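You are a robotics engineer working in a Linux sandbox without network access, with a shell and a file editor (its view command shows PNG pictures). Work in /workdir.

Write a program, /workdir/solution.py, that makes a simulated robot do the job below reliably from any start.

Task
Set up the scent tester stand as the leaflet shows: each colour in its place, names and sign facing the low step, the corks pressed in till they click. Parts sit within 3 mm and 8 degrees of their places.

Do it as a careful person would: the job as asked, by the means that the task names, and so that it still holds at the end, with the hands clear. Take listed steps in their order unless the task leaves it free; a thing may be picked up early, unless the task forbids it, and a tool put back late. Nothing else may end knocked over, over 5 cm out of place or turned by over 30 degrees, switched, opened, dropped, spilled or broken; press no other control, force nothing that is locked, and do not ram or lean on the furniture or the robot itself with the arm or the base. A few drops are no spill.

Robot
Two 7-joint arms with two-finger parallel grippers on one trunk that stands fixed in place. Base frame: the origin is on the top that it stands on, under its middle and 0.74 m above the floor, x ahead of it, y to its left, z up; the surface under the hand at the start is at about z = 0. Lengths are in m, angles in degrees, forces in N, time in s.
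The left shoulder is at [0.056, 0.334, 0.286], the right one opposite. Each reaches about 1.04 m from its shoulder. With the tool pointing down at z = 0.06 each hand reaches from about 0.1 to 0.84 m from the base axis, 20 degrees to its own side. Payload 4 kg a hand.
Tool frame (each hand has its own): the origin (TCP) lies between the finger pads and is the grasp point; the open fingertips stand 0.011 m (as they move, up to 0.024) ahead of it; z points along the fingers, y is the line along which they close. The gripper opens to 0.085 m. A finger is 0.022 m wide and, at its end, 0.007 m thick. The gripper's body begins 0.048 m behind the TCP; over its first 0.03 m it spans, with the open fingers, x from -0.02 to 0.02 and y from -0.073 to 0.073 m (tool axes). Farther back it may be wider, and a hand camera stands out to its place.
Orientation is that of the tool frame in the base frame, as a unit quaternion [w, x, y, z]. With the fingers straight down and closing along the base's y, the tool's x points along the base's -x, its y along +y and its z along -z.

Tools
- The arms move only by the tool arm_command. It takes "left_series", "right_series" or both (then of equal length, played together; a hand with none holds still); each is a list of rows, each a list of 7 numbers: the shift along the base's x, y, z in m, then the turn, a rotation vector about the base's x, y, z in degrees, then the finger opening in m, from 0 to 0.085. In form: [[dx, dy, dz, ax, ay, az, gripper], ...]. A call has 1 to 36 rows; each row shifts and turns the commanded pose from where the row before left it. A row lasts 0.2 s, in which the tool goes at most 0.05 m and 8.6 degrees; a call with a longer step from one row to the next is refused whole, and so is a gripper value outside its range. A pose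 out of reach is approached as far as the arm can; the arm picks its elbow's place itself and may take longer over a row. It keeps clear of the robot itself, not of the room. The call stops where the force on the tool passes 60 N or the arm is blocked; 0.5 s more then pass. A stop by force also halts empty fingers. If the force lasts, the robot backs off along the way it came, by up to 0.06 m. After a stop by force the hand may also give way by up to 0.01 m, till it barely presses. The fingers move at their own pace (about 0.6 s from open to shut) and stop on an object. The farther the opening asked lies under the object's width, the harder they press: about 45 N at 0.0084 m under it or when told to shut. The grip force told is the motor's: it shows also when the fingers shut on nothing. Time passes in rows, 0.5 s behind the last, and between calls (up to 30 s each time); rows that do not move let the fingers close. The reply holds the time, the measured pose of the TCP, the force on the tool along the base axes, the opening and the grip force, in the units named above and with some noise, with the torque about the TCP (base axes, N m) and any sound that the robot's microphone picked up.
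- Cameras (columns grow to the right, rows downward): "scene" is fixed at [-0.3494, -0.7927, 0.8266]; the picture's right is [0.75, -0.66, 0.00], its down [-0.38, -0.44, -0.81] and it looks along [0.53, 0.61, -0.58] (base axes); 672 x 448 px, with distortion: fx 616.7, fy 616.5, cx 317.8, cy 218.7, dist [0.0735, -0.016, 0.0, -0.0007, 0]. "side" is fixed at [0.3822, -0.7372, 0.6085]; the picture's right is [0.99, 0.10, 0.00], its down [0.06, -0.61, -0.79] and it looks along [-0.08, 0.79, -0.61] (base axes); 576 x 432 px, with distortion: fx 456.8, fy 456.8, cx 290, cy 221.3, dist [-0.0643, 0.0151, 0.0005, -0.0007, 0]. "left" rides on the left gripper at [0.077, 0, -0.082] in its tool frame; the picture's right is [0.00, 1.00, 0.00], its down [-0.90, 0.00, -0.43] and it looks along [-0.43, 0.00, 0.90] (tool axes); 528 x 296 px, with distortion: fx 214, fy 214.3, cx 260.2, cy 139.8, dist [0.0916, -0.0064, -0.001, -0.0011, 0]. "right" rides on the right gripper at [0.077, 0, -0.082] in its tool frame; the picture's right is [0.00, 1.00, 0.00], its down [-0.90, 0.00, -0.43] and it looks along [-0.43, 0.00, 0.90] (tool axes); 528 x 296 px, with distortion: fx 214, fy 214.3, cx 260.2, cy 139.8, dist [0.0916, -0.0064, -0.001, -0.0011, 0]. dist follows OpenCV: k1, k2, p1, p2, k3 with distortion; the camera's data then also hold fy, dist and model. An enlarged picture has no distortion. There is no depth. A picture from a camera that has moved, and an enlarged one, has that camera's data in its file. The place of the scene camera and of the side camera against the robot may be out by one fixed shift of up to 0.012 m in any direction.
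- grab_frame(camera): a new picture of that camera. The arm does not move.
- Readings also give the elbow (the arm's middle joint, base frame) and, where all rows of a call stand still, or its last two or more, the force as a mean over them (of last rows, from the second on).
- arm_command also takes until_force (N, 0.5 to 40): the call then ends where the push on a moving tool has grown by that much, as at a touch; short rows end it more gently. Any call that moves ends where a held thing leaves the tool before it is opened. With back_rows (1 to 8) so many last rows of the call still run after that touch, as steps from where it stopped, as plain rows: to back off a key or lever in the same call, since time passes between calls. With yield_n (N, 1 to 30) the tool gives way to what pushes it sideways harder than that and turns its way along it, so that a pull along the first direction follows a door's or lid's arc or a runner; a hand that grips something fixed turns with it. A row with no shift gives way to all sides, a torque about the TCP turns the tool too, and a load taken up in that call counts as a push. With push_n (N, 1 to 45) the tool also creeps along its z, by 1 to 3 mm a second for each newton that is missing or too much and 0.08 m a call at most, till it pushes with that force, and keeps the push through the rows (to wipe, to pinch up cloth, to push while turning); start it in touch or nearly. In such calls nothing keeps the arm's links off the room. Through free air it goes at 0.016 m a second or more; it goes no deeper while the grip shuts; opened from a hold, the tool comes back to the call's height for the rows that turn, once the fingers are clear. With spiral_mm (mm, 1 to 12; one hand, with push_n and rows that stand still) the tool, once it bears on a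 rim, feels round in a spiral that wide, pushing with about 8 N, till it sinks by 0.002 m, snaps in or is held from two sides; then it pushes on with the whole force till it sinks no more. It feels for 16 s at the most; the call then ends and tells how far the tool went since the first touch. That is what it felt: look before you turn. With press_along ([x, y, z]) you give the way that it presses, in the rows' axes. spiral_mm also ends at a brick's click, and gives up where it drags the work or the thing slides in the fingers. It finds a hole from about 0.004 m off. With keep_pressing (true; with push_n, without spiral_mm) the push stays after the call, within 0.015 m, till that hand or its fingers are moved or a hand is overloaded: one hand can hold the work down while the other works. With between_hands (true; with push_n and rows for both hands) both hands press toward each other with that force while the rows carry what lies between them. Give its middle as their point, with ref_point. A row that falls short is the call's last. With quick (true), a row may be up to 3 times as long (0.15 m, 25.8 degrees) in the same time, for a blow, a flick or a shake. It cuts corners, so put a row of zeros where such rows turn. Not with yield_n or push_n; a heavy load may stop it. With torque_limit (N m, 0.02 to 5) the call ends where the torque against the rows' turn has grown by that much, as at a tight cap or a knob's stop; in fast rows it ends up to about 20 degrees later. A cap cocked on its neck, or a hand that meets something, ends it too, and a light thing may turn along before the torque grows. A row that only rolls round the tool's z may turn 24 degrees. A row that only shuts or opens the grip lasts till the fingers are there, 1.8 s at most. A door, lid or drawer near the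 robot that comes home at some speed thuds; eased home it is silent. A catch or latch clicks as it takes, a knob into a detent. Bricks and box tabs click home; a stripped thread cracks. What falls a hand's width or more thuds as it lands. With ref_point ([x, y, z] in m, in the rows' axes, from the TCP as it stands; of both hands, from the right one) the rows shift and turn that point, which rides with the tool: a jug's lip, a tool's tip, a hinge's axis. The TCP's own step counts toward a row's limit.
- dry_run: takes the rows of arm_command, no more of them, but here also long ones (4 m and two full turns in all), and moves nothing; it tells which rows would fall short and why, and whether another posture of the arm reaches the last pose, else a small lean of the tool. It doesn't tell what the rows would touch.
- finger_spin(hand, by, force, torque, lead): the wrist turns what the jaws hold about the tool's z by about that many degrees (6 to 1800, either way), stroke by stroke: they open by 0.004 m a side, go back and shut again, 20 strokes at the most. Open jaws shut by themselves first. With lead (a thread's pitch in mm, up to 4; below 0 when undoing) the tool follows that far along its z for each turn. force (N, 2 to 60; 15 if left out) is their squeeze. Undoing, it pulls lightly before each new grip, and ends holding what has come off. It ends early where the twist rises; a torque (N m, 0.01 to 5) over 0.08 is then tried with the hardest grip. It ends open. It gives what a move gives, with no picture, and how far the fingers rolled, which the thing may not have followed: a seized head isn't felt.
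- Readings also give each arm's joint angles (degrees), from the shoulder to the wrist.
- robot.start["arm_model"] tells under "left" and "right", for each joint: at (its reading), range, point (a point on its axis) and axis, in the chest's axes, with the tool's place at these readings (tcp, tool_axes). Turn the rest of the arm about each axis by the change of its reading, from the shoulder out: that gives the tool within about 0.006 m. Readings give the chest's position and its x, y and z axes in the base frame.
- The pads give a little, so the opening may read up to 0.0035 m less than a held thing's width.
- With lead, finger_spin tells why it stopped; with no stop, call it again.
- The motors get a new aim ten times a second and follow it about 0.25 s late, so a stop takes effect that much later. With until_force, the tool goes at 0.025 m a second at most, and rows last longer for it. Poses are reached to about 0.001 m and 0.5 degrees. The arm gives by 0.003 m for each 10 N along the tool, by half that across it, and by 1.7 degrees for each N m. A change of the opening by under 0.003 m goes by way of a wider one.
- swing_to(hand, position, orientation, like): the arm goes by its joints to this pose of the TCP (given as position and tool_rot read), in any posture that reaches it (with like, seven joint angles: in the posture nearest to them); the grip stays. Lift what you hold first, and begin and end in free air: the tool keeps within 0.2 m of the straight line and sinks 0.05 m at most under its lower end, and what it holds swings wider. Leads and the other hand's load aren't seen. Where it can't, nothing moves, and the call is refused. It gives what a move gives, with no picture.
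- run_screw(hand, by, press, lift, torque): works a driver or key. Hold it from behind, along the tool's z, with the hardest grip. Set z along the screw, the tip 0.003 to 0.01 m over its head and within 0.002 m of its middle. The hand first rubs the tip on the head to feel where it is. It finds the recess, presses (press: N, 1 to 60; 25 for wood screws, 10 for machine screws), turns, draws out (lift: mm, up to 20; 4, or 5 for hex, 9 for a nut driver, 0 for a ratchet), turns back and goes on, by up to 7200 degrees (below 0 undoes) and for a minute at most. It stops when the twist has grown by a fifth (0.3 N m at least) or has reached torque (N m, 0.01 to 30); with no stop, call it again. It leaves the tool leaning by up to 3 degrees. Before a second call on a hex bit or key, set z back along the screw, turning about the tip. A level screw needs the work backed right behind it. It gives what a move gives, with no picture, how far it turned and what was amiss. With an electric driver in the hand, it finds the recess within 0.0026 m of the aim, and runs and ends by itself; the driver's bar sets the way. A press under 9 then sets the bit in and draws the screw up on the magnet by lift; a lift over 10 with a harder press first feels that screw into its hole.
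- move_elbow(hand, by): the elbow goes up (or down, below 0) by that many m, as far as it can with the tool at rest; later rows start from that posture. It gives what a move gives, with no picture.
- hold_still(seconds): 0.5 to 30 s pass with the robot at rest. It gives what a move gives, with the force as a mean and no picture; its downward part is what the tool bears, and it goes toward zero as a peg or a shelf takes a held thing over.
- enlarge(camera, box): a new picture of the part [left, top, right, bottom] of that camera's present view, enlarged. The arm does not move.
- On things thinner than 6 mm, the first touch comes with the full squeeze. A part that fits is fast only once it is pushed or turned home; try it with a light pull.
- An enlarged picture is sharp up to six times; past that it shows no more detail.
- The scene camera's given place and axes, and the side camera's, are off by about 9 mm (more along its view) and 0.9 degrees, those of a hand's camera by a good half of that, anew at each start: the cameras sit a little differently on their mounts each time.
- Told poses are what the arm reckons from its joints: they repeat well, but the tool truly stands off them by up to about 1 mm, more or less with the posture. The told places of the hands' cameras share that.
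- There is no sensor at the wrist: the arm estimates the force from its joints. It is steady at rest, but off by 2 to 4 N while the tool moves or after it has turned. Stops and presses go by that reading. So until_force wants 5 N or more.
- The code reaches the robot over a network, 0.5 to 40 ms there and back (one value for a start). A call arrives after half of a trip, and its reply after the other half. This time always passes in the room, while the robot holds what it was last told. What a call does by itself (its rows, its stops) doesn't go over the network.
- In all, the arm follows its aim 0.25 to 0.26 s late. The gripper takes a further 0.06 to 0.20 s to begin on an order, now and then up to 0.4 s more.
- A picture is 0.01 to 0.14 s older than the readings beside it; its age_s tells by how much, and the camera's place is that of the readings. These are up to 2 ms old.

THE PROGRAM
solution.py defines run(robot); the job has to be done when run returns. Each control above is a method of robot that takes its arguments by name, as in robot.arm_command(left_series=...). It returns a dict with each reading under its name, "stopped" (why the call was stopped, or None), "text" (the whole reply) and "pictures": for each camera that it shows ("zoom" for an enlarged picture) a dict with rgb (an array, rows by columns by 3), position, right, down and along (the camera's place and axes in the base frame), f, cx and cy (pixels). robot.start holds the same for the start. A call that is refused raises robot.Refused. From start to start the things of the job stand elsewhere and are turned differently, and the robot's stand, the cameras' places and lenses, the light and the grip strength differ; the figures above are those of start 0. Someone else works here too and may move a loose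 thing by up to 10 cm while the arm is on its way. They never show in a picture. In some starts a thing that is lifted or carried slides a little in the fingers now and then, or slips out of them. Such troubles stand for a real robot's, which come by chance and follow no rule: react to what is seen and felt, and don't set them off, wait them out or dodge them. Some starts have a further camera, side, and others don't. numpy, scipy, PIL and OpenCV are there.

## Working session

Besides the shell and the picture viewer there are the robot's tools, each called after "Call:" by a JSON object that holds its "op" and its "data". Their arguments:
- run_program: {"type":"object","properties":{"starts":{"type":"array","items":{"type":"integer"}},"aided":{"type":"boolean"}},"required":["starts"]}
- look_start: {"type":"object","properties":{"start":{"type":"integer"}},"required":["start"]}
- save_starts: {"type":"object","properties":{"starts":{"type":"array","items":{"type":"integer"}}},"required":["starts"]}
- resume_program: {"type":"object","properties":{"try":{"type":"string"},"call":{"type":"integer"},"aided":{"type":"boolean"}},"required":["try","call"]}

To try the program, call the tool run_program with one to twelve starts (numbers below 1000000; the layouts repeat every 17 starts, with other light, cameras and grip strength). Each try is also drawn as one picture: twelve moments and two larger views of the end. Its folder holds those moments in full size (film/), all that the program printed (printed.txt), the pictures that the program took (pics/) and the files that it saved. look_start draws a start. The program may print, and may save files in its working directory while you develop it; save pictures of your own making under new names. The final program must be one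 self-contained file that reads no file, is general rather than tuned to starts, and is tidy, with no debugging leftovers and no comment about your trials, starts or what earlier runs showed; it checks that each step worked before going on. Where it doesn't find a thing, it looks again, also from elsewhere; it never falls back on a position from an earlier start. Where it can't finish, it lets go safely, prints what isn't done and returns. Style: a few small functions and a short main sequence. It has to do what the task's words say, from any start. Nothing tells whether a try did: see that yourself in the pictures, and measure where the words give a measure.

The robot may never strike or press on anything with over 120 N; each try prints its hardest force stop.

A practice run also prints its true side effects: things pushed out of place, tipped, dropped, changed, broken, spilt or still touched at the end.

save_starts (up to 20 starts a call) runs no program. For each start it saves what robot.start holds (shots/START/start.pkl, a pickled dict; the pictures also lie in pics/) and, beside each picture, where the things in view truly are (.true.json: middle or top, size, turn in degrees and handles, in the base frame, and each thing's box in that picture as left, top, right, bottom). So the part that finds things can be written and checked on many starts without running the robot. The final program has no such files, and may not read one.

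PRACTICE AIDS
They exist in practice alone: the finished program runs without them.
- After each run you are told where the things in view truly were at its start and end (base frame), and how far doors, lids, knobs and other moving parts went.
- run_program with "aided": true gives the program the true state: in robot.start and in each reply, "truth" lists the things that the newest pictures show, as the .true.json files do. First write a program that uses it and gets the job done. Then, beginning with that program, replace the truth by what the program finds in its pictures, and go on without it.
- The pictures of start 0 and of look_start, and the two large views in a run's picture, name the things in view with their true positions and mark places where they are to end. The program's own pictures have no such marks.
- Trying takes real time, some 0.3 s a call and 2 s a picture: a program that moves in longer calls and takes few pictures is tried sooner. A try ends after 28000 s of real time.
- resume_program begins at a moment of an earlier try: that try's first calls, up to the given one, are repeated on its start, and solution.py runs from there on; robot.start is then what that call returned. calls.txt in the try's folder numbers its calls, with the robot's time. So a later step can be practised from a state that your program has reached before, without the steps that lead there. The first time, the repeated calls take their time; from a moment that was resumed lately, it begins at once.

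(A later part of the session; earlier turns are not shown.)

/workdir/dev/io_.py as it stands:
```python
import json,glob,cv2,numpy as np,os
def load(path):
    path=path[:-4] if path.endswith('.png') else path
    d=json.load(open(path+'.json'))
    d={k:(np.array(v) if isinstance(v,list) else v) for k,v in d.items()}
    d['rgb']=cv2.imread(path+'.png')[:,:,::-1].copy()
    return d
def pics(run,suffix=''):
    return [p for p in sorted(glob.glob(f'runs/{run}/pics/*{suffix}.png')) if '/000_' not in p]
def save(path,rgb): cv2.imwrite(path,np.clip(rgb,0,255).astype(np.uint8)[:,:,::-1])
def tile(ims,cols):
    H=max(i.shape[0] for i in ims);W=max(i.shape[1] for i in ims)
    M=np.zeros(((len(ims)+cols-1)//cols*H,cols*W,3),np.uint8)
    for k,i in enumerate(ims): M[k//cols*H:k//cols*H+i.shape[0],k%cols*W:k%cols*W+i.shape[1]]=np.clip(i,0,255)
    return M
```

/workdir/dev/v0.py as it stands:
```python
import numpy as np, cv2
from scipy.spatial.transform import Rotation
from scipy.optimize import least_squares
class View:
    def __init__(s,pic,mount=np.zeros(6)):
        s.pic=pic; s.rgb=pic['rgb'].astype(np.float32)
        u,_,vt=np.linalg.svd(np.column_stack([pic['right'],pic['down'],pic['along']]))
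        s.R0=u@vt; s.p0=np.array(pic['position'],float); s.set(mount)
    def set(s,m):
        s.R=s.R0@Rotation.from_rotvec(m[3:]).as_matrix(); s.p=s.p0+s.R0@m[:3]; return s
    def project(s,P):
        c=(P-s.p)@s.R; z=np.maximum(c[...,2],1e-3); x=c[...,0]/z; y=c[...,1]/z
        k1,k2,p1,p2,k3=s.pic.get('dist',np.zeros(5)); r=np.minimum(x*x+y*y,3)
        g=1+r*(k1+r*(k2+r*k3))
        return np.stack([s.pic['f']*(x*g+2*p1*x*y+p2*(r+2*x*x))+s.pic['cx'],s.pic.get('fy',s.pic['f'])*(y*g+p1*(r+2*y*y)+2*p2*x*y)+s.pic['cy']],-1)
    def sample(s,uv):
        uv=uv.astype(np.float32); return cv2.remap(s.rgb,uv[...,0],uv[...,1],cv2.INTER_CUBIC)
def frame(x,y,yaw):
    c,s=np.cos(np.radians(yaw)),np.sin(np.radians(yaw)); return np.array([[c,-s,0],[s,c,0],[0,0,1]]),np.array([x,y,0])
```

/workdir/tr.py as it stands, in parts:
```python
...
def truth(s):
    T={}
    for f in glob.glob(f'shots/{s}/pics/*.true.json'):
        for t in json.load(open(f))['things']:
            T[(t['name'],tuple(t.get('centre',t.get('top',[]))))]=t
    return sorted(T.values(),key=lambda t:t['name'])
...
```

View /tmp/a.png

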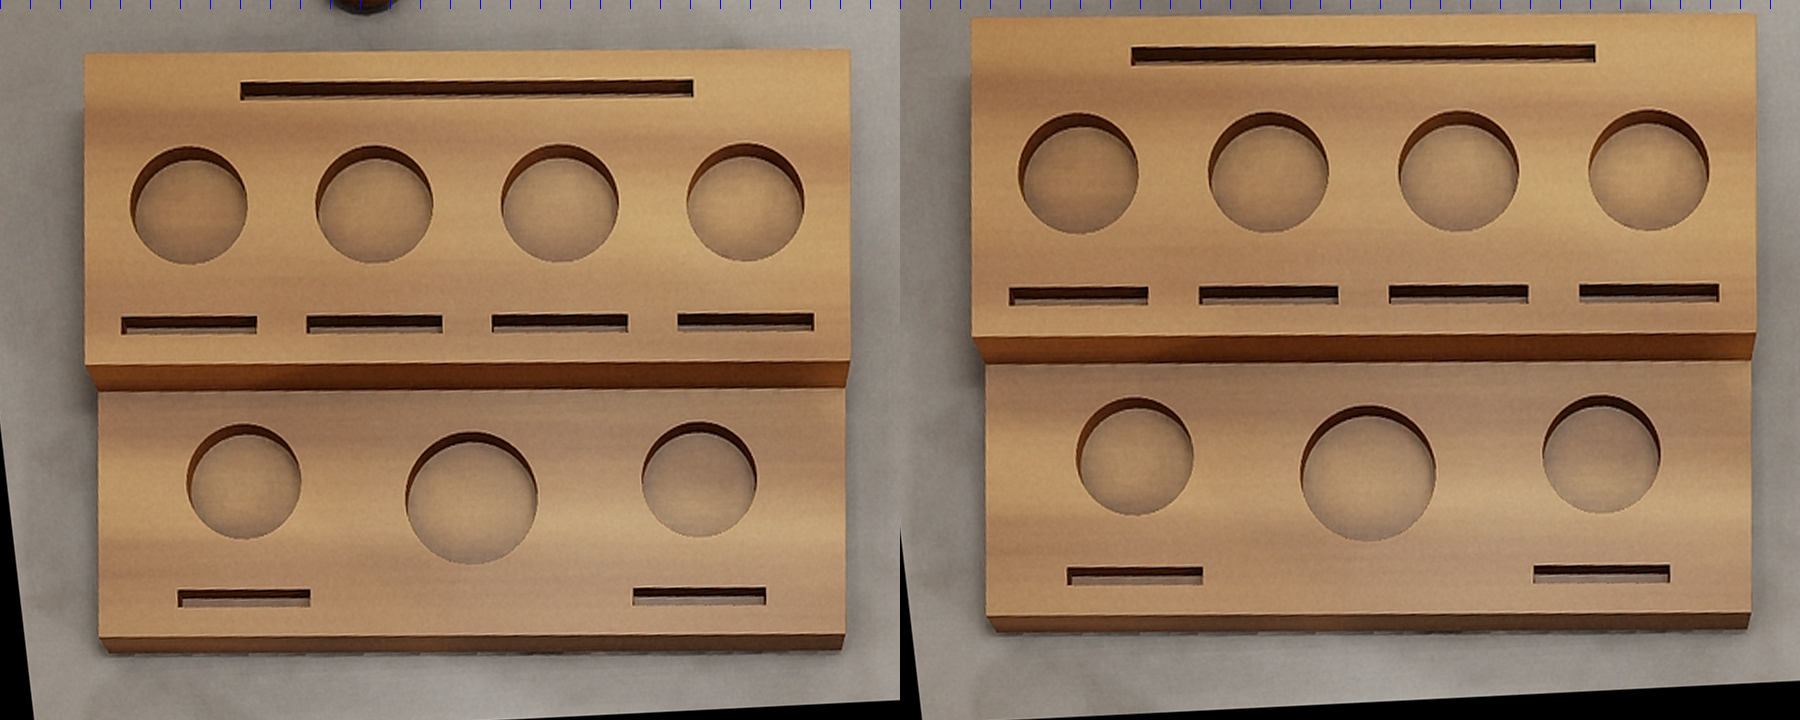

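```bash
cd /workdir; cat >> dev/v0.py <<'E'
def ring(x,y,z,r,n=36,pol=0):
    a=(np.arange(n)+.5)*2*np.pi/n; N=np.column_stack([np.cos(a),np.sin(a),0*a])
    return np.column_stack([np.array([x,y,z])+r*N,N,np.full(n,pol)])
def line(a,b,nrm,n,pol=0):
    t=((np.arange(n)+1)/(n+1))[:,None]
    return np.column_stack([np.array(a)*(1-t)+np.array(b)*t,np.tile(nrm,(n,1)),np.full(n,pol)])
def rect(x,y,z,w,h,nx,ny,pol=0):
    return np.vstack([line((x-w/2,y+s*h/2,z),(x+w/2,y+s*h/2,z),(0,s,0),nx,pol) for s in(1,-1)]+[line((x+s*w/2,y-h/2,z),(x+s*w/2,y+h/2,z),(s,0,0),ny,pol) for s in(1,-1)])
def place(M,x,y,yaw):
    R,t=frame(x,y,yaw); return np.column_stack([M[:,:3]@R.T+t,M[:,3:6]@R.T,M[:,6]])
def measure(v,M,reach):
    P,N,pol=M[:,:3],M[:,3:6],M[:,6]
    uv=v.project(P); t=v.project(P+1e-4*np.cross([0,0,1.],N))-uv; t/=np.linalg.norm(t,axis=1)[:,None]+1e-12
    n=t[:,::-1]*[1,-1]; n*=np.sign(((v.project(P+1e-4*N)-uv)*n).sum(1))[:,None]
    s=np.arange(-reach-1.5,reach+1.6,0.5)
    prof=sum(v.sample(uv[:,None]+s[None,:,None]*n[:,None]+k*t[:,None]) for k in(-1,0,1))/3
    d=(prof[:,4:]-prof[:,:-4]+prof[:,3:-1]-prof[:,1:-3])/3; s=s[2:-2]
    g=np.linalg.norm(d,axis=2); g=np.where(pol[:,None]*d.sum(2)<0,0,g)
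    k=(g*(1-0.5*(s/reach)**2))[:,1:-1].argmax(1)+1; i=np.arange(len(k))
    k=np.clip(k+np.argmax([g[i,k-1],g[i,k],g[i,k+1]],0)-1,1,len(s)-2)
    a,b,c=g[i,k-1],g[i,k],g[i,k+1]
    off=s[k]+0.25*(a-c)/np.minimum(a-2*b+c,-1e-6)
    H,W=v.rgb.shape[:2]
    ok=(b>=a)&(b>=c)&(b>4)&(uv[:,0]>reach+2)&(uv[:,0]<W-reach-3)&(uv[:,1]>reach+2)&(uv[:,1]<H-reach-3)
    return uv+np.where(ok,off,0)[:,None]*n,n,ok*np.sqrt(np.minimum(b/25,1))
def fit(setup,x,reaches,scale,prior=None):
    x=np.array(x,float); x0=x.copy(); scale=np.array(scale,float)
    for reach in reaches:
        obs=[measure(v,M,reach) for v,M in setup(x)]
        def res(d):
            return np.concatenate([w*((v.project(M[:,:3])-uv)*n).sum(1) for (v,M),(uv,n,w) in zip(setup(x+d*scale),obs)]+[0.01*(x+d*scale-x0)/scale])
        x=x+scale*least_squares(res,np.zeros(len(x)),loss='cauchy',f_scale=max(reach/5,0.3),max_nfev=8,diff_step=None).x
    r=res(0*x)[:-len(x)]; w=np.concatenate([o[2] for o in obs])
    return x,np.median(np.abs(r[w>0]/w[w>0])),np.mean((w>0)&(np.abs(r)<w))
def draw(v,M,k=2):
    im=cv2.resize(np.clip(v.rgb,0,255).astype(np.uint8),None,fx=k,fy=k,interpolation=cv2.INTER_CUBIC)
    for u in v.project(M[:,:3]): cv2.circle(im,tuple(np.clip((u+.5)*k*8-4,-1e5,1e5).astype(int).tolist()),8,(0,255,0),-1,cv2.LINE_AA,3)
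    return im
E
cat > /tmp/t.py <<'E'
import sys; sys.path.insert(0,'dev')
from io_ import *; from v0 import *
np.set_printoptions(precision=2,suppress=True,linewidth=170)
names='zl pitch yh ys ysign xl yl ysh ysl rh rsh sl sw signl yr'.split()
D0=np.array([22,62,43,3.5,81.3,78,-41,-47,-80.5,19.6,22.6,45.2,6.2,151.2,-10])
def block(D):
    zl,pitch,yh,ys,ysign,xl,yl,ysh,ysl,rh,rsh,sl,sw,signl,yr=D/1000; zh=0.046; L=[]
    for k in(-1.5,-.5,.5,1.5): L+=[ring(k*pitch,yh,zh,rh,24,1),rect(k*pitch,ys,zh,sl,sw,8,1,1)]
    for k in(-1,1): L+=[ring(k*xl,yl,zl,rh,24,1),rect(k*xl,ysl,zl,sl,sw,8,1,1)]
    L+=[ring(0,ysh,zl,rsh,24,1),rect(0,ysign,zh,signl,sw,20,1,1),rect(0,(0.094+yr)/2,zh,0.256,0.094-yr,24,12),line((-.128,-.094,zl),(.128,-.094,zl),(0,-1,0),24)]
    L+=[line((s*.128,-.094,zl),(s*.128,yr,zl),(s,0,0),10) for s in(1,-1)]
    return np.vstack(L)
ims=[]
for run,B in(('005_start0',(.344,.03,-90)),('005_start5',(.331,.006,-87)),('005_start11',(.375,-.054,-1))):
    Z=pics(run,'zoom')
    for h in(0,1):
        V=[View(load(p)) for p in Z[3*h:3*h+3]]
        sc=[1e-3,1e-3,.3]+[1e-3]*3+[3e-3]*3
        x,m,fr=fit(lambda x:[(v.set(x[3:9]),place(block(D0),*x[:3])) for v in V],[*B]+[0]*6,[20,16,12,8,6,4,3,2,2],sc)
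        print(run,h,x[:2]*1000,x[2].round(2),x[3:6]*1000,np.degrees(x[6:9]),round(m,2),round(fr,2))
        x,m,fr=fit(lambda x:[(v.set(x[3:9]),place(block(x[9:]),*x[:3])) for v in V],[*x,*D0],[3,2,2],sc+[1]*len(D0))
        print('    ',x[:2]*1000,x[2].round(2),x[3:6]*1000,np.degrees(x[6:9]),round(m,2),round(fr,2)); print('    ',x[9:])
        ims.append(draw(V[1],place(block(x[9:]),*x[:3]),1.5))
save('/tmp/a.png',tile(ims,2))
E
time python3 /tmp/t.py
```

```text
005_start0 0 [344.31  29.52] -105.11 [20.96 -2.82  4.69] [-0.12 -6.39 14.09] 0.22 0.82
     [344.44  29.49] -106.93 [23.41 -2.19  4.98] [-0.13 -7.17 15.72] 0.09 0.84
     [ 22.09  61.98  43.02   3.    81.    77.92 -40.94 -46.97 -81.01  19.62  22.63  45.14   5.84 151.12 -10.  ]
005_start0 1 [343.92  28.72] -96.3 [3.78 0.51 0.9 ] [-0.31 -2.54  6.73] 0.22 0.82
     [344.    28.72] -97.89 [6.06 0.69 0.96] [-0.31 -3.26  8.16] 0.11 0.83
     [ 22.16  61.96  43.07   3.08  81.02  77.93 -40.9  -46.93 -81.01  19.6   22.61  45.16   5.8  151.04  -9.92]
005_start5 0 [331.87   7.68] -88.5 [ 3.12  1.44 -2.59] [ 0.06 -1.27  1.75] 0.26 0.79
     [331.96   7.71] -88.43 [ 3.19  1.54 -2.27] [ 0.1  -1.27  1.68] 0.14 0.83
     [ 21.83  61.88  42.96   3.    80.83  77.88 -40.84 -46.9  -80.86  19.51  22.59  44.8    5.67 150.43 -10.04]
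005_start5 1 [330.46   6.55] -87.21 [ 2.23  1.74 -1.64] [-0.29 -0.21  0.09] 0.23 0.83
     [330.59   6.58] -87.96 [ 3.34  1.88 -1.67] [-0.28 -0.55  0.77] 0.1 0.85
     [ 22.18  61.98  43.09   3.12  81.02  77.92 -40.89 -46.93 -80.93  19.65  22.67  45.33   5.95 151.15  -9.85]
005_start11 0 [375.71 -53.45] 9.83 [-15.68   2.42  -1.18] [-0.4   4.51 -9.75] 0.23 0.75
     [375.69 -53.34] 10.74 [-16.85   2.73  -0.96] [ -0.38   4.91 -10.58] 0.12 0.83
     [ 22.03  61.94  42.99   2.94  81.01  77.83 -40.87 -46.95 -81.07  19.53  22.57  44.86   5.56 150.77 -10.05]
005_start11 1 [375.92 -54.05] -7.02 [10.37  5.09 -1.19] [-0.14 -2.64  5.09] 0.2 0.79
     [375.92 -53.97] -8.48 [12.2   5.38 -0.92] [-0.12 -3.27  6.41] 0.09 0.85
     [ 21.89  61.94  43.02   3.    80.96  77.92 -40.87 -46.89 -81.02  19.58  22.6   44.98   5.71 150.97  -9.99]
real	0m13.985s
user	0m27.208s
sys	0m0.076s
```

View /tmp/a.png

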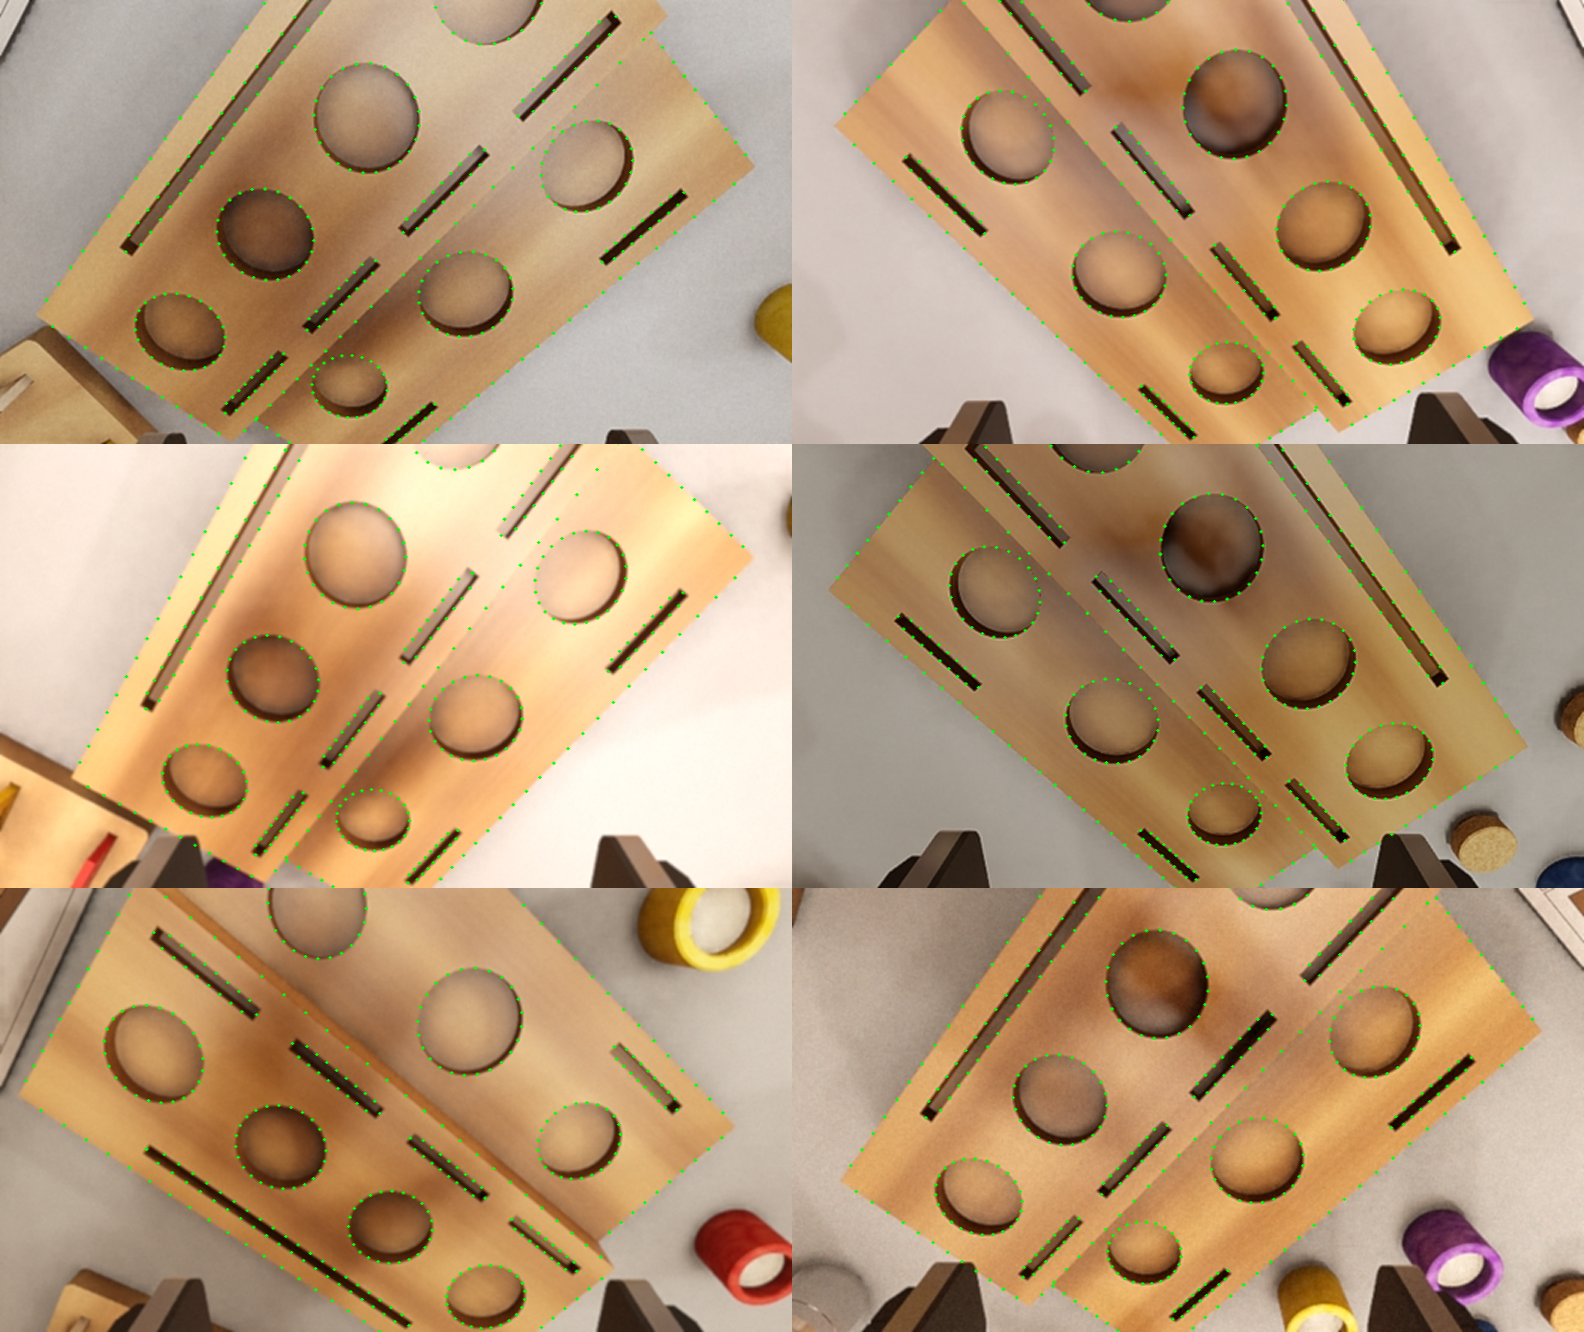

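```bash
cd /workdir; cat > /tmp/t.py <<'E'
import sys; sys.path.insert(0,'dev'); sys.path.insert(0,'.')
from io_ import *; from v0 import *; from tr import truth
np.set_printoptions(precision=3,suppress=True,linewidth=170)
for s in range(17):
    T={t['name']:t for t in truth(s)}; sg=T['tester sign']; R,t=frame(*sg['centre'][:2],sg['yaw'])
    print(s,[(n[:3],*((np.array(T[n]['centre'])-t)@R*1000).round()[:2].astype(int).tolist(),T[n]['yaw']-sg['yaw']) for n in sorted(T) if 'plaque' in n]) if s%4==0 or any(T[n]['yaw']!=sg['yaw'] for n in T if 'plaque' in n) else 0
v=View(load('runs/003_start1/pics/002_zoom'))
uv=np.array([(15,25),(777,25),(85,498),(722,501)])*576/800
def pts(x):
    R,t=frame(x[0],x[1],x[2]); W,H,a=x[3:6]
    return np.array([(-W/2,H*np.sin(a),H*np.cos(a)),(W/2,H*np.sin(a),H*np.cos(a)),(-W/2,0,0),(W/2,0,0)])@R.T+t+[0,0,.002]
r=least_squares(lambda x:(v.project(pts(x))-uv).ravel(),[.53,0,-90,.42,.3,.5]); x=r.x; print(x,np.degrees(x[5]),r.fun)
R,t=frame(*x[:3]); X,Y=np.meshgrid(np.arange(-250,250,.5)/1000,np.arange(380,-20,-.5)/1000)
a=v.sample(v.project(np.stack([X,Y*np.sin(x[5]),Y*np.cos(x[5])+.002],-1)@R.T+t))
v=View(load('runs/003_start1/pics/008_zoom')); R,t=frame(.358,.333,-100)
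X,Y=np.meshgrid(np.arange(-130,130,1/3)/1000,np.arange(133,-133,-1/3)/1000)
b=v.sample(v.project(np.stack([X,Y,0*X+.018],-1)@R.T+t))
save('/tmp/a.png',tile([a,b],2))
ims=[]
for n in('008','011','014','017'):
    v=View(load(f'runs/004_start0/pics/{n}_zoom')); c=load('runs/004_start0/pics/000_side'); P=c['position']+0.5*c['along']+0.07*c['down']
    X,Y=np.meshgrid(np.arange(-90,90,.4)/1000,np.arange(-130,40,.4)/1000)
    im=v.sample(v.project(P+X[...,None]*c['right']+Y[...,None]*c['down']))
    im[::25,::5]=(0,255,0); im[::5,::25]=(0,255,0); im[325,:]=(255,0,0); im[:,225]=(255,0,0)
    ims.append(im)
save('/tmp/b.png',tile(ims,4))
E
python3 /tmp/t.py
```

```text
0 [('bla', 0, -110, 0.0), ('blu', 0, -55, 0.0), ('gre', -60, -110, 0.0), ('pur', -60, -55, 0.0), ('red', 61, -110, 0.0), ('yel', 60, -54, 0.0)]
4 [('bla', 1, -111, 0.0), ('blu', 1, -55, 0.0), ('gre', -59, -110, 0.0), ('pur', -59, -55, 0.0), ('red', 61, -110, 0.0), ('yel', 60, -54, 0.0)]
8 [('bla', -1, -109, 0.0), ('blu', -1, -55, 0.0), ('gre', -61, -109, 0.0), ('pur', -60, -54, 0.0), ('red', 59, -110, 0.0), ('yel', 59, -55, 0.0)]
12 [('bla', 0, -110, 0.0), ('blu', 0, -55, 0.0), ('gre', -60, -110, 0.0), ('pur', -60, -55, 0.0), ('red', 60, -109, 0.0), ('yel', 60, -54, 0.0)]
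16 [('bla', 0, -110, 0.0), ('blu', 0, -55, 0.0), ('gre', -60, -110, 0.0), ('pur', -60, -55, 0.0), ('red', 60, -109, 0.0), ('yel', 60, -55, 0.0)]
[  0.546   0.024 -89.211   0.421   0.301   0.519] 29.75260817446439 [ 0.535 -0.247  0.652  0.248 -0.641  0.847 -0.779 -0.849]
```

View /tmp/a.png

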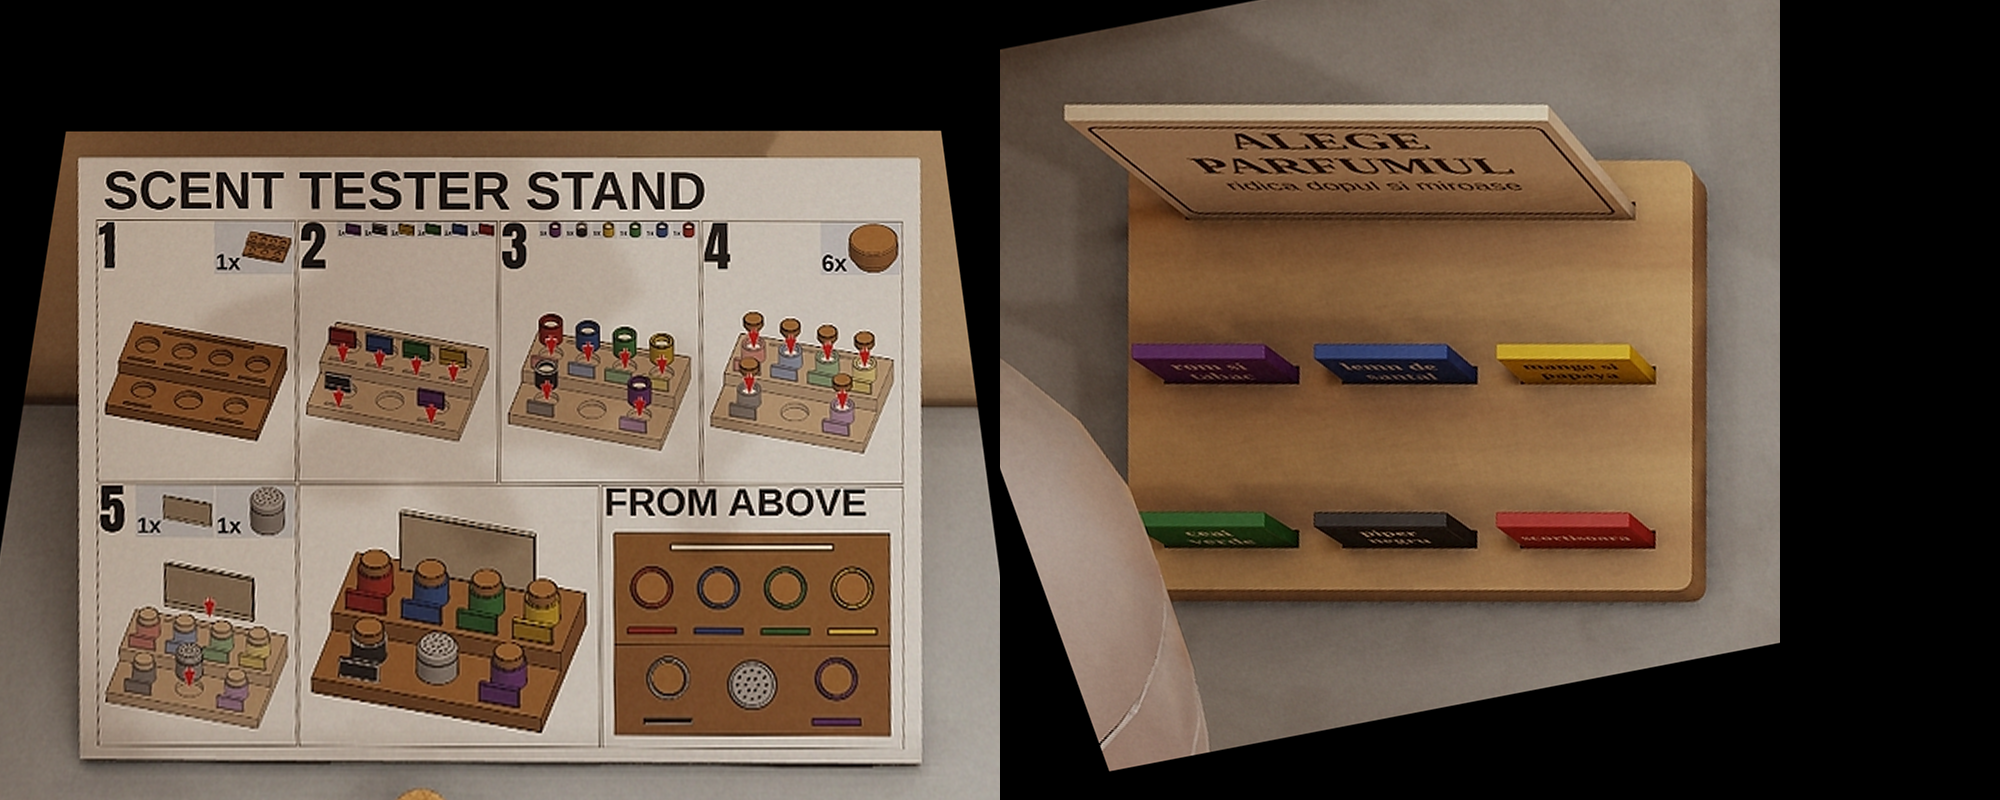

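View /tmp/b.png

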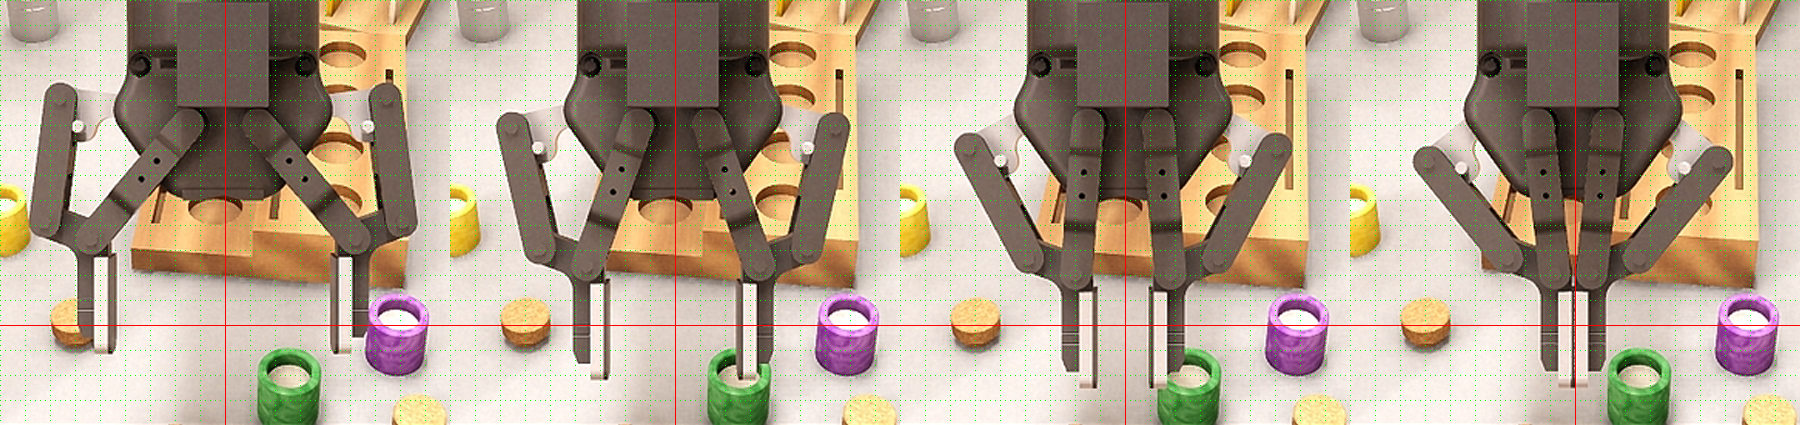

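```bash
cd /workdir; mkdir -p src; cat > src/a_head.py <<'E'
"""Sets up the scent tester stand as its leaflet shows. Lengths are in m, angles in degrees.

A pose is a 4 x 4 matrix. A part's own frame lies in the middle of its underside, with z up;
the writing on a plate, and the block's low step, face its -y.
"""
import itertools
from collections import namedtuple

import cv2
import numpy as np
from scipy import fft, ndimage
from scipy.optimize import least_squares, linear_sum_assignment
from scipy.spatial.transform import Rotation

# ---------------------------------------------------------------- geometry


def shift(x=0.0, y=0.0, z=0.0):
    pose = np.eye(4)
    pose[:3, 3] = x, y, z
    return pose


def turn(x=0.0, y=0.0, z=0.0):
    pose = np.eye(4)
    pose[:3, :3] = cv2.Rodrigues(np.radians([x, y, z], dtype=float))[0]
    return pose


def flat(x, y, yaw):
    return shift(x, y) @ turn(z=yaw)


def nudge(step):
    """A small change of pose: three shifts in mm, then a rotation vector."""
    return shift(*np.asarray(step[:3]) / 1000) @ turn(*step[3:])


def apply(pose, points):
    return np.asarray(points) @ pose[:3, :3].T + pose[:3, 3]


def wrap(angle):
    return (angle + 180) % 360 - 180


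def heading(vector):
    return np.degrees(np.arctan2(vector[1], vector[0]))


def gap(a, b):
    """The level distance between two poses."""
    return np.linalg.norm(a[:2, 3] - b[:2, 3])


def corners(xs, ys, zs):
    return np.array(list(itertools.product(xs, ys, zs)), float)


inverse = np.linalg.inv

# ---------------------------------------------------------------- edge models
# A model has a row for each edge point: its place, the edge's direction, and 1 where the
# surface on the edge's right is known to be the brighter one.


def ring(radius, z, x=0.0, y=0.0, count=32, hollow=0):
    a = (np.arange(count) + 0.5) * 2 * np.pi / count
    c, s, zero = np.cos(a), np.sin(a), 0 * a
    return np.column_stack([x + radius * c, y + radius * s, z + zero, -s, c, zero, hollow + zero])


def line(a, b, spacing=0.005, hollow=0):
    a, b = np.array(a, float), np.array(b, float)
    length = np.linalg.norm(b - a)
    t = np.linspace(0, 1, max(3, round(length / spacing) + 1))[1:-1, None]
    return np.hstack([a + t * (b - a), 0 * t + (b - a) / length, 0 * t + hollow])


def rectangle(width, depth, z, x=0.0, y=0.0, spacing=0.005, hollow=0):
    ends = [(x + i * width / 2, y + j * depth / 2, z) for i, j in ((1, -1), (1, 1), (-1, 1), (-1, -1))]
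    return np.vstack([line(ends[k - 1], ends[k], spacing, hollow) for k in range(4)])


def placed(pose, model):
    return np.hstack([apply(pose, model[:, :3]), model[:, 3:6] @ pose[:3, :3].T, model[:, 6:]])


# ---------------------------------------------------------------- the kit

Shape = namedtuple('Shape', 'length width height round')
SHAPES = {'plaque': Shape(0.044, 0.005, 0.034, False), 'sign': Shape(0.150, 0.005, 0.090, False),
          'jar': Shape(0.038, 0.038, 0.038, True), 'cork': Shape(0.032, 0.032, 0.019, True),
          'shaker': Shape(0.044, 0.044, 0.048, True)}
HIGH, LOW, RACK_TOP = 0.046, 0.022, 0.018
# The leaflet's plan, in the block's frame: x, the jar's y, the plaque's y and the step's height.
PLAN = {'red': (-0.093, 0.043, 0.003, HIGH), 'blue': (-0.031, 0.043, 0.003, HIGH),
        'green': (0.031, 0.043, 0.003, HIGH), 'yellow': (0.093, 0.043, 0.003, HIGH),
        'black': (-0.078, -0.041, -0.081, LOW), 'purple': (0.078, -0.041, -0.081, LOW)}
SIGN_Y, SHAKER_Y = 0.081, -0.047
RACK_SLOTS = [(x, y) for y in (-0.055, 0.0) for x in (0.06, 0.0, -0.06)]
RACK_SIGN_Y, RACK_FLOOR = 0.055, 0.006

BLOCK_EDGES = np.vstack(
    [ring(0.0196, z, x, y, 24, 1) for x, y, _, z in PLAN.values()]
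    + [rectangle(0.0452, 0.0059, z, x, y, hollow=1) for x, _, y, z in PLAN.values()]
    + [ring(0.0226, LOW, 0, SHAKER_Y, 24, 1), rectangle(0.1512, 0.0059, HIGH, 0, SIGN_Y, 0.008, 1),
       rectangle(0.256, 0.104, HIGH, 0, 0.042, 0.01), line((-0.128, -0.094, LOW), (0.128, -0.094, LOW), 0.01)]
    + [line((x, -0.094, LOW), (x, -0.01, LOW), 0.01) for x in (-0.128, 0.128)])
TOPS = {'plaque': rectangle(0.044, 0.005, 0.034, spacing=0.002),
        'sign': rectangle(0.150, 0.005, 0.090, spacing=0.002),
        'jar': np.vstack([ring(0.019, 0.038), ring(0.0145, 0.038)]),
        'cork': ring(0.016, 0.019), 'shaker': ring(0.022, 0.048)}
RACK_EDGES = np.vstack(
    [rectangle(0.188, 0.143, RACK_TOP, spacing=0.01),
     rectangle(0.150, 0.005, 0.096, 0, RACK_SIGN_Y, 0.01)]
    + [rectangle(0.044, 0.005, 0.040, x, y, 0.008) for x, y in RACK_SLOTS])


def on_leaflet(x, up):
    return x, up * 0.5, 0.002 + up * 0.866


LEAFLET_EDGES = np.vstack([line(on_leaflet(a, up), on_leaflet(b, up), 0.01) for a, b, up in (
    (-0.21, 0.21, 0), (0.057, 0.196, 0.0125), (0.057, 0.196, 0.114), (-0.2, 0.2, 0.138))])
E
cat > src/b_vision.py <<'E'

# ---------------------------------------------------------------- pictures

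CELL = 0.002
GRID = np.stack(np.meshgrid(np.arange(-0.16, 0.80, CELL), np.arange(-0.672, 0.672, CELL),
                            indexing='ij'), axis=-1)


class View:
    """A picture with its camera. `mount` is how the camera truly sits against its told pose."""

    def __init__(self, picture, mount=np.zeros(6)):
        self.data, self.rgb = picture, picture['rgb'].astype(np.float32)
        self.told = shift(*picture['position'])
        axes = np.column_stack([picture['right'], picture['down'], picture['along']])
        self.told[:3, :3] = Rotation.from_matrix(axes).as_matrix()
        self.free = np.ones(self.rgb.shape[:2], np.uint8)
        self.remount(mount)

    def remount(self, mount):
        self.pose = self.told @ nudge(mount)
        self.layers = {}
        return self

    def project(self, points):
        x, y, z = np.moveaxis((points - self.pose[:3, 3]) @ self.pose[:3, :3], -1, 0)
        x, y = x / np.maximum(z, 1e-3), y / np.maximum(z, 1e-3)
        k1, k2, p1, p2, k3 = self.data.get('dist', np.zeros(5))
        r = np.minimum(x * x + y * y, 3)
        g = 1 + r * (k1 + r * (k2 + r * k3))
        u = self.data['f'] * (x * g + 2 * p1 * x * y + p2 * (r + 2 * x * x)) + self.data['cx']
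        v = self.data.get('fy', self.data['f']) * (y * g + p1 * (r + 2 * y * y) + 2 * p2 * x * y)
        return np.clip(np.stack([u, v + self.data['cy']], axis=-1), -1e4, 1e4)

    def sample(self, pixels):
        return cv2.remap(self.rgb, pixels.astype(np.float32), None, cv2.INTER_CUBIC,
                         borderMode=cv2.BORDER_REPLICATE)

    def shows(self, pixels):
        return cv2.remap(self.free, pixels.astype(np.float32), None, cv2.INTER_NEAREST) > 0

    def hide(self, solids):
        """Marks what lies behind these convex solids (each a set of points) as not seen."""
        for points in solids:
            hull = cv2.convexHull(self.project(points).round().astype(np.int32))
            cv2.fillConvexPoly(self.free, hull, 0)
        return self

    def colours(self, points):
        pixels = self.project(points)[None]
        return self.sample(pixels)[self.shows(pixels)]

    def layer(self, z):
        """Edge directions, as doubled angles in complex form, on the level plane at height z."""
        if z not in self.layers:
            pixels = self.project(np.dstack([GRID, np.full(GRID.shape[:2], z)]))
            image = self.sample(pixels)
            slope = cv2.Scharr(image, -1, 0, 1, scale=1 / 32) + 1j * cv2.Scharr(image, -1, 1, 0, scale=1 / 32)
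            doubled = (slope * slope).sum(axis=2)
            self.layers[z] = (doubled / (np.abs(doubled) + 30) * self.shows(pixels)).astype(np.complex64)
        return self.layers[z]


def match_maps(views, model, yaws):
    """Yields, for each yaw, how well the model's level edges match at each cell, summed over views."""
    heights = model[:, 2].round(3)
    spectra = {z: fft.fft2(sum(view.layer(z) for view in views)) for z in np.unique(heights)}
    for yaw in yaws:
        edges, total = placed(turn(z=yaw), model), 0
        for z, spectrum in spectra.items():
            rows, kernel = edges[heights == z], np.zeros_like(spectrum)
            np.add.at(kernel, tuple((rows[:, :2] / CELL).round().astype(int).T),
                      -(rows[:, 3] + 1j * rows[:, 4]) ** 2)
            total = total + spectrum * fft.fft2(kernel).conj()
        yield fft.ifft2(total).real / len(model)


def search(views, model, yaws):
    """The pose on the table at which the model matches best."""
    best = max((scores.max(), scores.argmax(), yaw)
               for yaw, scores in zip(yaws, match_maps(views, model, yaws)))
    return flat(*GRID.reshape(-1, 2)[best[1]], best[2])


def find_edges(view, edges, reach):
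    """For each edge point: the strongest edge within reach (pixels), its normal and a weight."""
    pixels = view.project(edges[:, :3])
    along = view.project(edges[:, :3] + 1e-4 * edges[:, 3:6]) - pixels
    along /= np.linalg.norm(along, axis=1, keepdims=True) + 1e-12
    normal = along[:, ::-1] * (-1, 1)
    steps = np.arange(-reach - 1.5, reach + 1.6, 0.5)
    probes = pixels[:, None] + steps[:, None] * normal[:, None]
    profile = sum(view.sample(probes + k * along[:, None]) for k in (-1, 0, 1)) / 3
    slope = (profile[:, 4:] - profile[:, :-4] + profile[:, 3:-1] - profile[:, 1:-3]) / 3
    strength = np.linalg.norm(slope, axis=2) * (edges[:, 6:] * slope.sum(axis=2) >= 0)
    before, at, after, steps = strength[:, :-2], strength[:, 1:-1], strength[:, 2:], steps[3:-3]
    peaks = at * (at >= before) * (at >= after) * (1 - 0.5 * (steps / reach) ** 2)
    k = np.arange(len(edges)), peaks.argmax(axis=1)
    offset = steps[k[1]] + 0.25 * (before - after)[k] / np.minimum((before - 2 * at + after)[k], -1e-6)
    seen = view.shows(probes[:, len(steps) // 2 + np.array([0, 6])]).all(axis=1)
    found = seen & (peaks[k] > 4)
    return pixels + (found * offset)[:, None] * normal, normal, found * np.sqrt(np.minimum(at[k] / 25, 1)), seen


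def fit(scene, spread, reaches):
    """Adjusts numbers (from 0, each expected within its spread) till scene(numbers), a list of
    (view, edges), lies on the pictured edges. Returns them and the share of edges that do."""
    spread = np.asarray(spread, float)
    x = np.zeros(len(spread))
    for reach in reaches:
        targets = [find_edges(view, edges, reach) for view, edges in scene(x * spread)]
        weight, seen = (np.concatenate([t[k] for t in targets]) for k in (2, 3))

        def misses(x):
            return np.concatenate([((view.project(edges[:, :3]) - t[0]) * t[1]).sum(axis=1)
                                   for (view, edges), t in zip(scene(x * spread), targets)])

        x = least_squares(lambda x: np.append(weight * misses(x), 0.3 * x), x,
                          loss='cauchy', f_scale=max(reach / 5, 0.3), max_nfev=8).x
    return x * spread, np.sum((weight > 0) & (np.abs(misses(x)) < 1)) / max(seen.sum(), len(seen) / 6)


def fit_pose(views, model, pose, spread, reaches):
    """Fits a pose; spread is in mm and degrees, in the model's axes, with 0 for what is known."""
    free = np.flatnonzero(spread)

    def moved(x):
        return pose @ nudge(x @ np.eye(6)[free])

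    x, share = fit(lambda x: [(view, placed(moved(x), model)) for view in views], np.take(spread, free), reaches)
    return moved(x), share
E
cat > /tmp/t.py <<'E'
import sys,time; sys.path[:0]=['dev','.']
from io_ import *; from tr import truth
exec(open('src/a_head.py').read()+open('src/b_vision.py').read())
np.set_printoptions(precision=3,suppress=True,linewidth=170)
def xyy(p): return np.array([p[0,3],p[1,3],heading(p[:,0])])
ims=[]
for s in(0,5,11):
    run=f'005_start{s}'; T={t['name']:t for t in truth(s)}; Z=pics(run,'zoom'); ALL=[]
    for k,h in enumerate(('left','right')):
        V=[View(load(p)) for p in pics(run,h)[:3]]
        for v in V:
            cv2.fillConvexPoly(v.free,np.array([(160,175),(192,175),(192,230),(140,296),(0,296),(0,262),(95,240)]),0)
            cv2.fillConvexPoly(v.free,np.array([(366,175),(334,175),(334,230),(386,296),(528,296),(528,262),(430,240)]),0)
        t=time.time(); B=search(V,BLOCK_EDGES,range(0,360,3)); t=time.time()-t
        W=[View(load(p)) for p in Z[3*k:3*k+3]]
        x,sh=fit(lambda x:[(v.remount(x[:6]),placed(B@nudge([x[6],x[7],0,0,0,x[8]]),BLOCK_EDGES)) for v in W+V[1:]],[4,4,4,.5,.5,.5,10,10,3],[20,16,12,8,6,4,3,2,2])
        print(s,h,xyy(B),T['stepped tester block']['centre'],T['stepped tester block']['yaw'],round(t,1),x,round(sh,2))
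        ALL+=[v.remount(x[:6]) for v in V]
    print(' rack',xyy(search(ALL,RACK_EDGES,range(0,360,3))),T['blue name plaque']['centre'],T['blue name plaque']['yaw'],' leaflet',xyy(search(ALL,LEAFLET_EDGES,range(-110,-69,2))))
    row=[]
    for kind in('jar','cork','shaker'):
        M=np.sort([next(match_maps([v],TOPS[kind],[0])) for v in ALL],axis=0); F=(M[-1]+M[-2])/2
        pk=np.argwhere((F==ndimage.maximum_filter(F,15))&(F>.35)); pk=sorted(pk,key=lambda p:-F[tuple(p)])[:14]
        print(' ',kind,' '.join(f'({GRID[tuple(p)][0]:.3f},{GRID[tuple(p)][1]:.3f}):{M[-1][tuple(p)]:.2f}/{M[-2][tuple(p)]:.2f}' for p in pk))
        row.append(np.dstack([np.clip(F,0,1)[::-1,::-1]*255]*3))
    if s==5: ims=row+[v.sample(v.project(np.dstack([GRID,0*GRID[...,0]])))[::-1,::-1] for v in (ALL[0],ALL[3],ALL[5])]
save('/tmp/a.png',tile(ims,3))
E
time python3 /tmp/t.py
```

```text
0 left [  0.346   0.034 -90.   ] [0.344, 0.03, 0.023] -90.0 0.9 [-0.121 -5.528  3.512 -0.146  0.147  0.445  4.469 -1.647  0.005] 0.97
0 right [  0.346   0.032 -90.   ] [0.344, 0.03, 0.023] -90.0 0.8 [-5.032  0.593  0.915 -0.263  0.282  1.173  3.285 -1.919 -0.092] 0.97
 rack [   0.396    0.308 -105.   ] [0.396, 0.309, 0.023] -106.0  leaflet [  0.52   -0.022 -88.   ]
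  jar (0.154,-0.076):0.93/0.92 (0.432,-0.350):0.87/0.86 (0.230,-0.160):0.84/0.83 (0.366,-0.214):0.85/0.79 (0.432,-0.160):0.83/0.80 (0.440,-0.216):0.81/0.75 (0.392,0.122):0.73/0.67 (0.390,0.062):0.69/0.67 (0.132,-0.232):0.90/0.45 (0.390,-0.062):0.66/0.65 (0.304,0.108):0.64/0.62 (0.390,-0.002):0.64/0.61 (0.166,-0.334):0.89/0.32 (0.304,-0.050):0.61/0.58
  cork (0.452,-0.288):0.93/0.89 (0.446,-0.224):0.91/0.90 (0.364,-0.274):0.93/0.86 (0.302,-0.262):0.92/0.86 (0.144,-0.074):0.92/0.86 (0.226,-0.162):0.91/0.86 (0.254,-0.400):0.92/0.76 (0.432,-0.160):0.84/0.77 (0.366,-0.216):0.86/0.75 (0.436,-0.354):0.87/0.74 (0.422,-0.506):0.80/0.73 (0.262,-0.506):0.79/0.71 (0.300,0.108):0.75/0.69 (0.342,-0.506):0.82/0.63
  shaker (0.168,-0.078):0.80/0.73 (0.426,-0.154):0.74/0.70 (0.366,-0.208):0.71/0.67 (0.300,0.034):0.74/0.52 (0.114,0.202):0.60/0.60 (0.152,-0.218):0.69/0.43 (0.388,-0.064):0.56/0.55 (0.384,-0.002):0.56/0.53 (0.384,0.120):0.55/0.52 (0.386,0.058):0.58/0.49 (0.428,-0.344):0.61/0.45 (0.138,0.196):0.50/0.50 (0.436,-0.208):0.52/0.43 (0.342,-0.560):0.94/0.00
5 left [  0.33    0.008 -87.   ] [0.331, 0.006, 0.023] -87.0 0.7 [ 0.433  1.351 -2.696  0.048 -0.417  0.05   0.406  1.968  0.4  ] 0.95
5 right [  0.328   0.012 -87.   ] [0.331, 0.006, 0.023] -87.0 0.7 [ 0.536  0.908 -1.669 -0.493  0.269 -0.474  5.549  2.358  0.473] 0.97
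 rack [  0.436   0.272 -87.   ] [0.437, 0.27, 0.023] -86.0  leaflet [  0.536   0.036 -90.   ]
  jar (0.226,-0.168):0.94/0.91 (0.390,-0.400):0.91/0.89 (0.424,-0.256):0.86/0.84 (0.310,-0.186):0.85/0.83 (0.570,-0.252):0.85/0.83 (0.468,-0.148):0.84/0.82 (0.316,0.182):0.84/0.82 (0.160,-0.310):0.86/0.79 (0.392,-0.182):0.88/0.77 (0.378,-0.018):0.80/0.62 (0.370,0.104):0.68/0.67 (0.382,-0.084):0.67/0.66 (0.374,0.042):0.68/0.57 (0.428,-0.302):0.66/0.53
  cork (0.396,-0.186):0.93/0.86 (0.308,-0.192):0.92/0.85 (0.476,-0.150):0.88/0.87 (0.298,-0.286):0.90/0.83 (0.220,-0.166):0.87/0.86 (0.434,-0.322):0.90/0.81 (0.314,0.186):0.80/0.80 (0.392,-0.408):0.81/0.76 (0.428,-0.256):0.86/0.67 (0.266,-0.568):0.85/0.61 (0.624,-0.070):0.83/0.58 (0.420,-0.568):0.84/0.56 (0.342,-0.568):0.84/0.56 (0.578,-0.254):0.70/0.66
  shaker (0.236,-0.164):0.78/0.75 (0.370,0.102):0.72/0.54 (0.252,0.324):0.67/0.58 (0.322,0.178):0.70/0.52 (0.388,-0.388):0.62/0.59 (0.420,-0.242):0.70/0.46 (0.378,-0.022):0.65/0.51 (0.374,0.040):0.64/0.49 (0.288,-0.002):0.65/0.45 (0.382,-0.082):0.63/0.47 (0.396,-0.174):0.52/0.48 (0.418,-0.260):0.70/0.29 (0.418,-0.560):0.94/0.00 (0.274,-0.558):0.93/0.00
11 left [ 0.374 -0.056  0.   ] [0.375, -0.054, 0.023] -1.0 0.7 [-1.864  1.45  -1.861 -0.284 -0.029 -0.143  1.764  2.578 -0.808] 0.99
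11 right [ 0.374 -0.048  0.   ] [0.375, -0.054, 0.023] -1.0 0.7 [ 2.262  4.447 -1.535 -0.171  0.079 -0.475  1.996 -5.946 -0.829] 0.98
 rack [  0.366   0.228 -81.   ] [0.366, 0.229, 0.023] -81.0  leaflet [  0.534  -0.052 -88.   ]
  jar (0.330,-0.192):0.93/0.93 (0.178,-0.106):0.92/0.90 (0.370,-0.294):0.88/0.83 (0.476,-0.422):0.83/0.81 (0.404,-0.218):0.81/0.80 (0.164,-0.200):0.82/0.76 (0.410,-0.010):0.73/0.72 (0.472,-0.014):0.73/0.67 (0.450,-0.096):0.70/0.65 (0.346,-0.012):0.67/0.66 (0.426,-0.288):0.62/0.60 (0.282,-0.010):0.65/0.54 (0.300,-0.098):0.60/0.59 (0.390,-0.478):0.71/0.42
  cork (0.328,-0.194):0.93/0.89 (0.430,-0.306):0.94/0.88 (0.170,-0.104):0.91/0.89 (0.152,-0.206):0.93/0.86 (0.280,-0.310):0.92/0.86 (0.316,-0.386):0.91/0.80 (0.390,-0.498):0.88/0.81 (0.368,-0.298):0.80/0.79 (0.404,-0.216):0.78/0.77 (0.480,-0.430):0.80/0.68 (0.416,-0.006):0.75/0.68 (0.476,-0.010):0.75/0.62 (0.296,-0.098):0.69/0.63 (0.344,-0.002):0.72/0.58
  shaker (0.374,-0.102):0.82/0.77 (0.192,-0.104):0.81/0.78 (0.332,-0.188):0.74/0.64 (0.142,0.022):0.68/0.63 (0.402,-0.206):0.67/0.58 (0.470,-0.412):0.76/0.43 (0.370,-0.282):0.61/0.58 (0.468,-0.010):0.58/0.53 (0.174,-0.198):0.55/0.50 (0.406,-0.010):0.54/0.49 (0.166,0.038):0.54/0.49 (0.374,-0.300):0.70/0.27 (0.578,-0.076):0.55/0.42 (0.284,-0.010):0.54/0.39
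real	0m15.700s
user	0m18.033s
sys	0m0.822s
```

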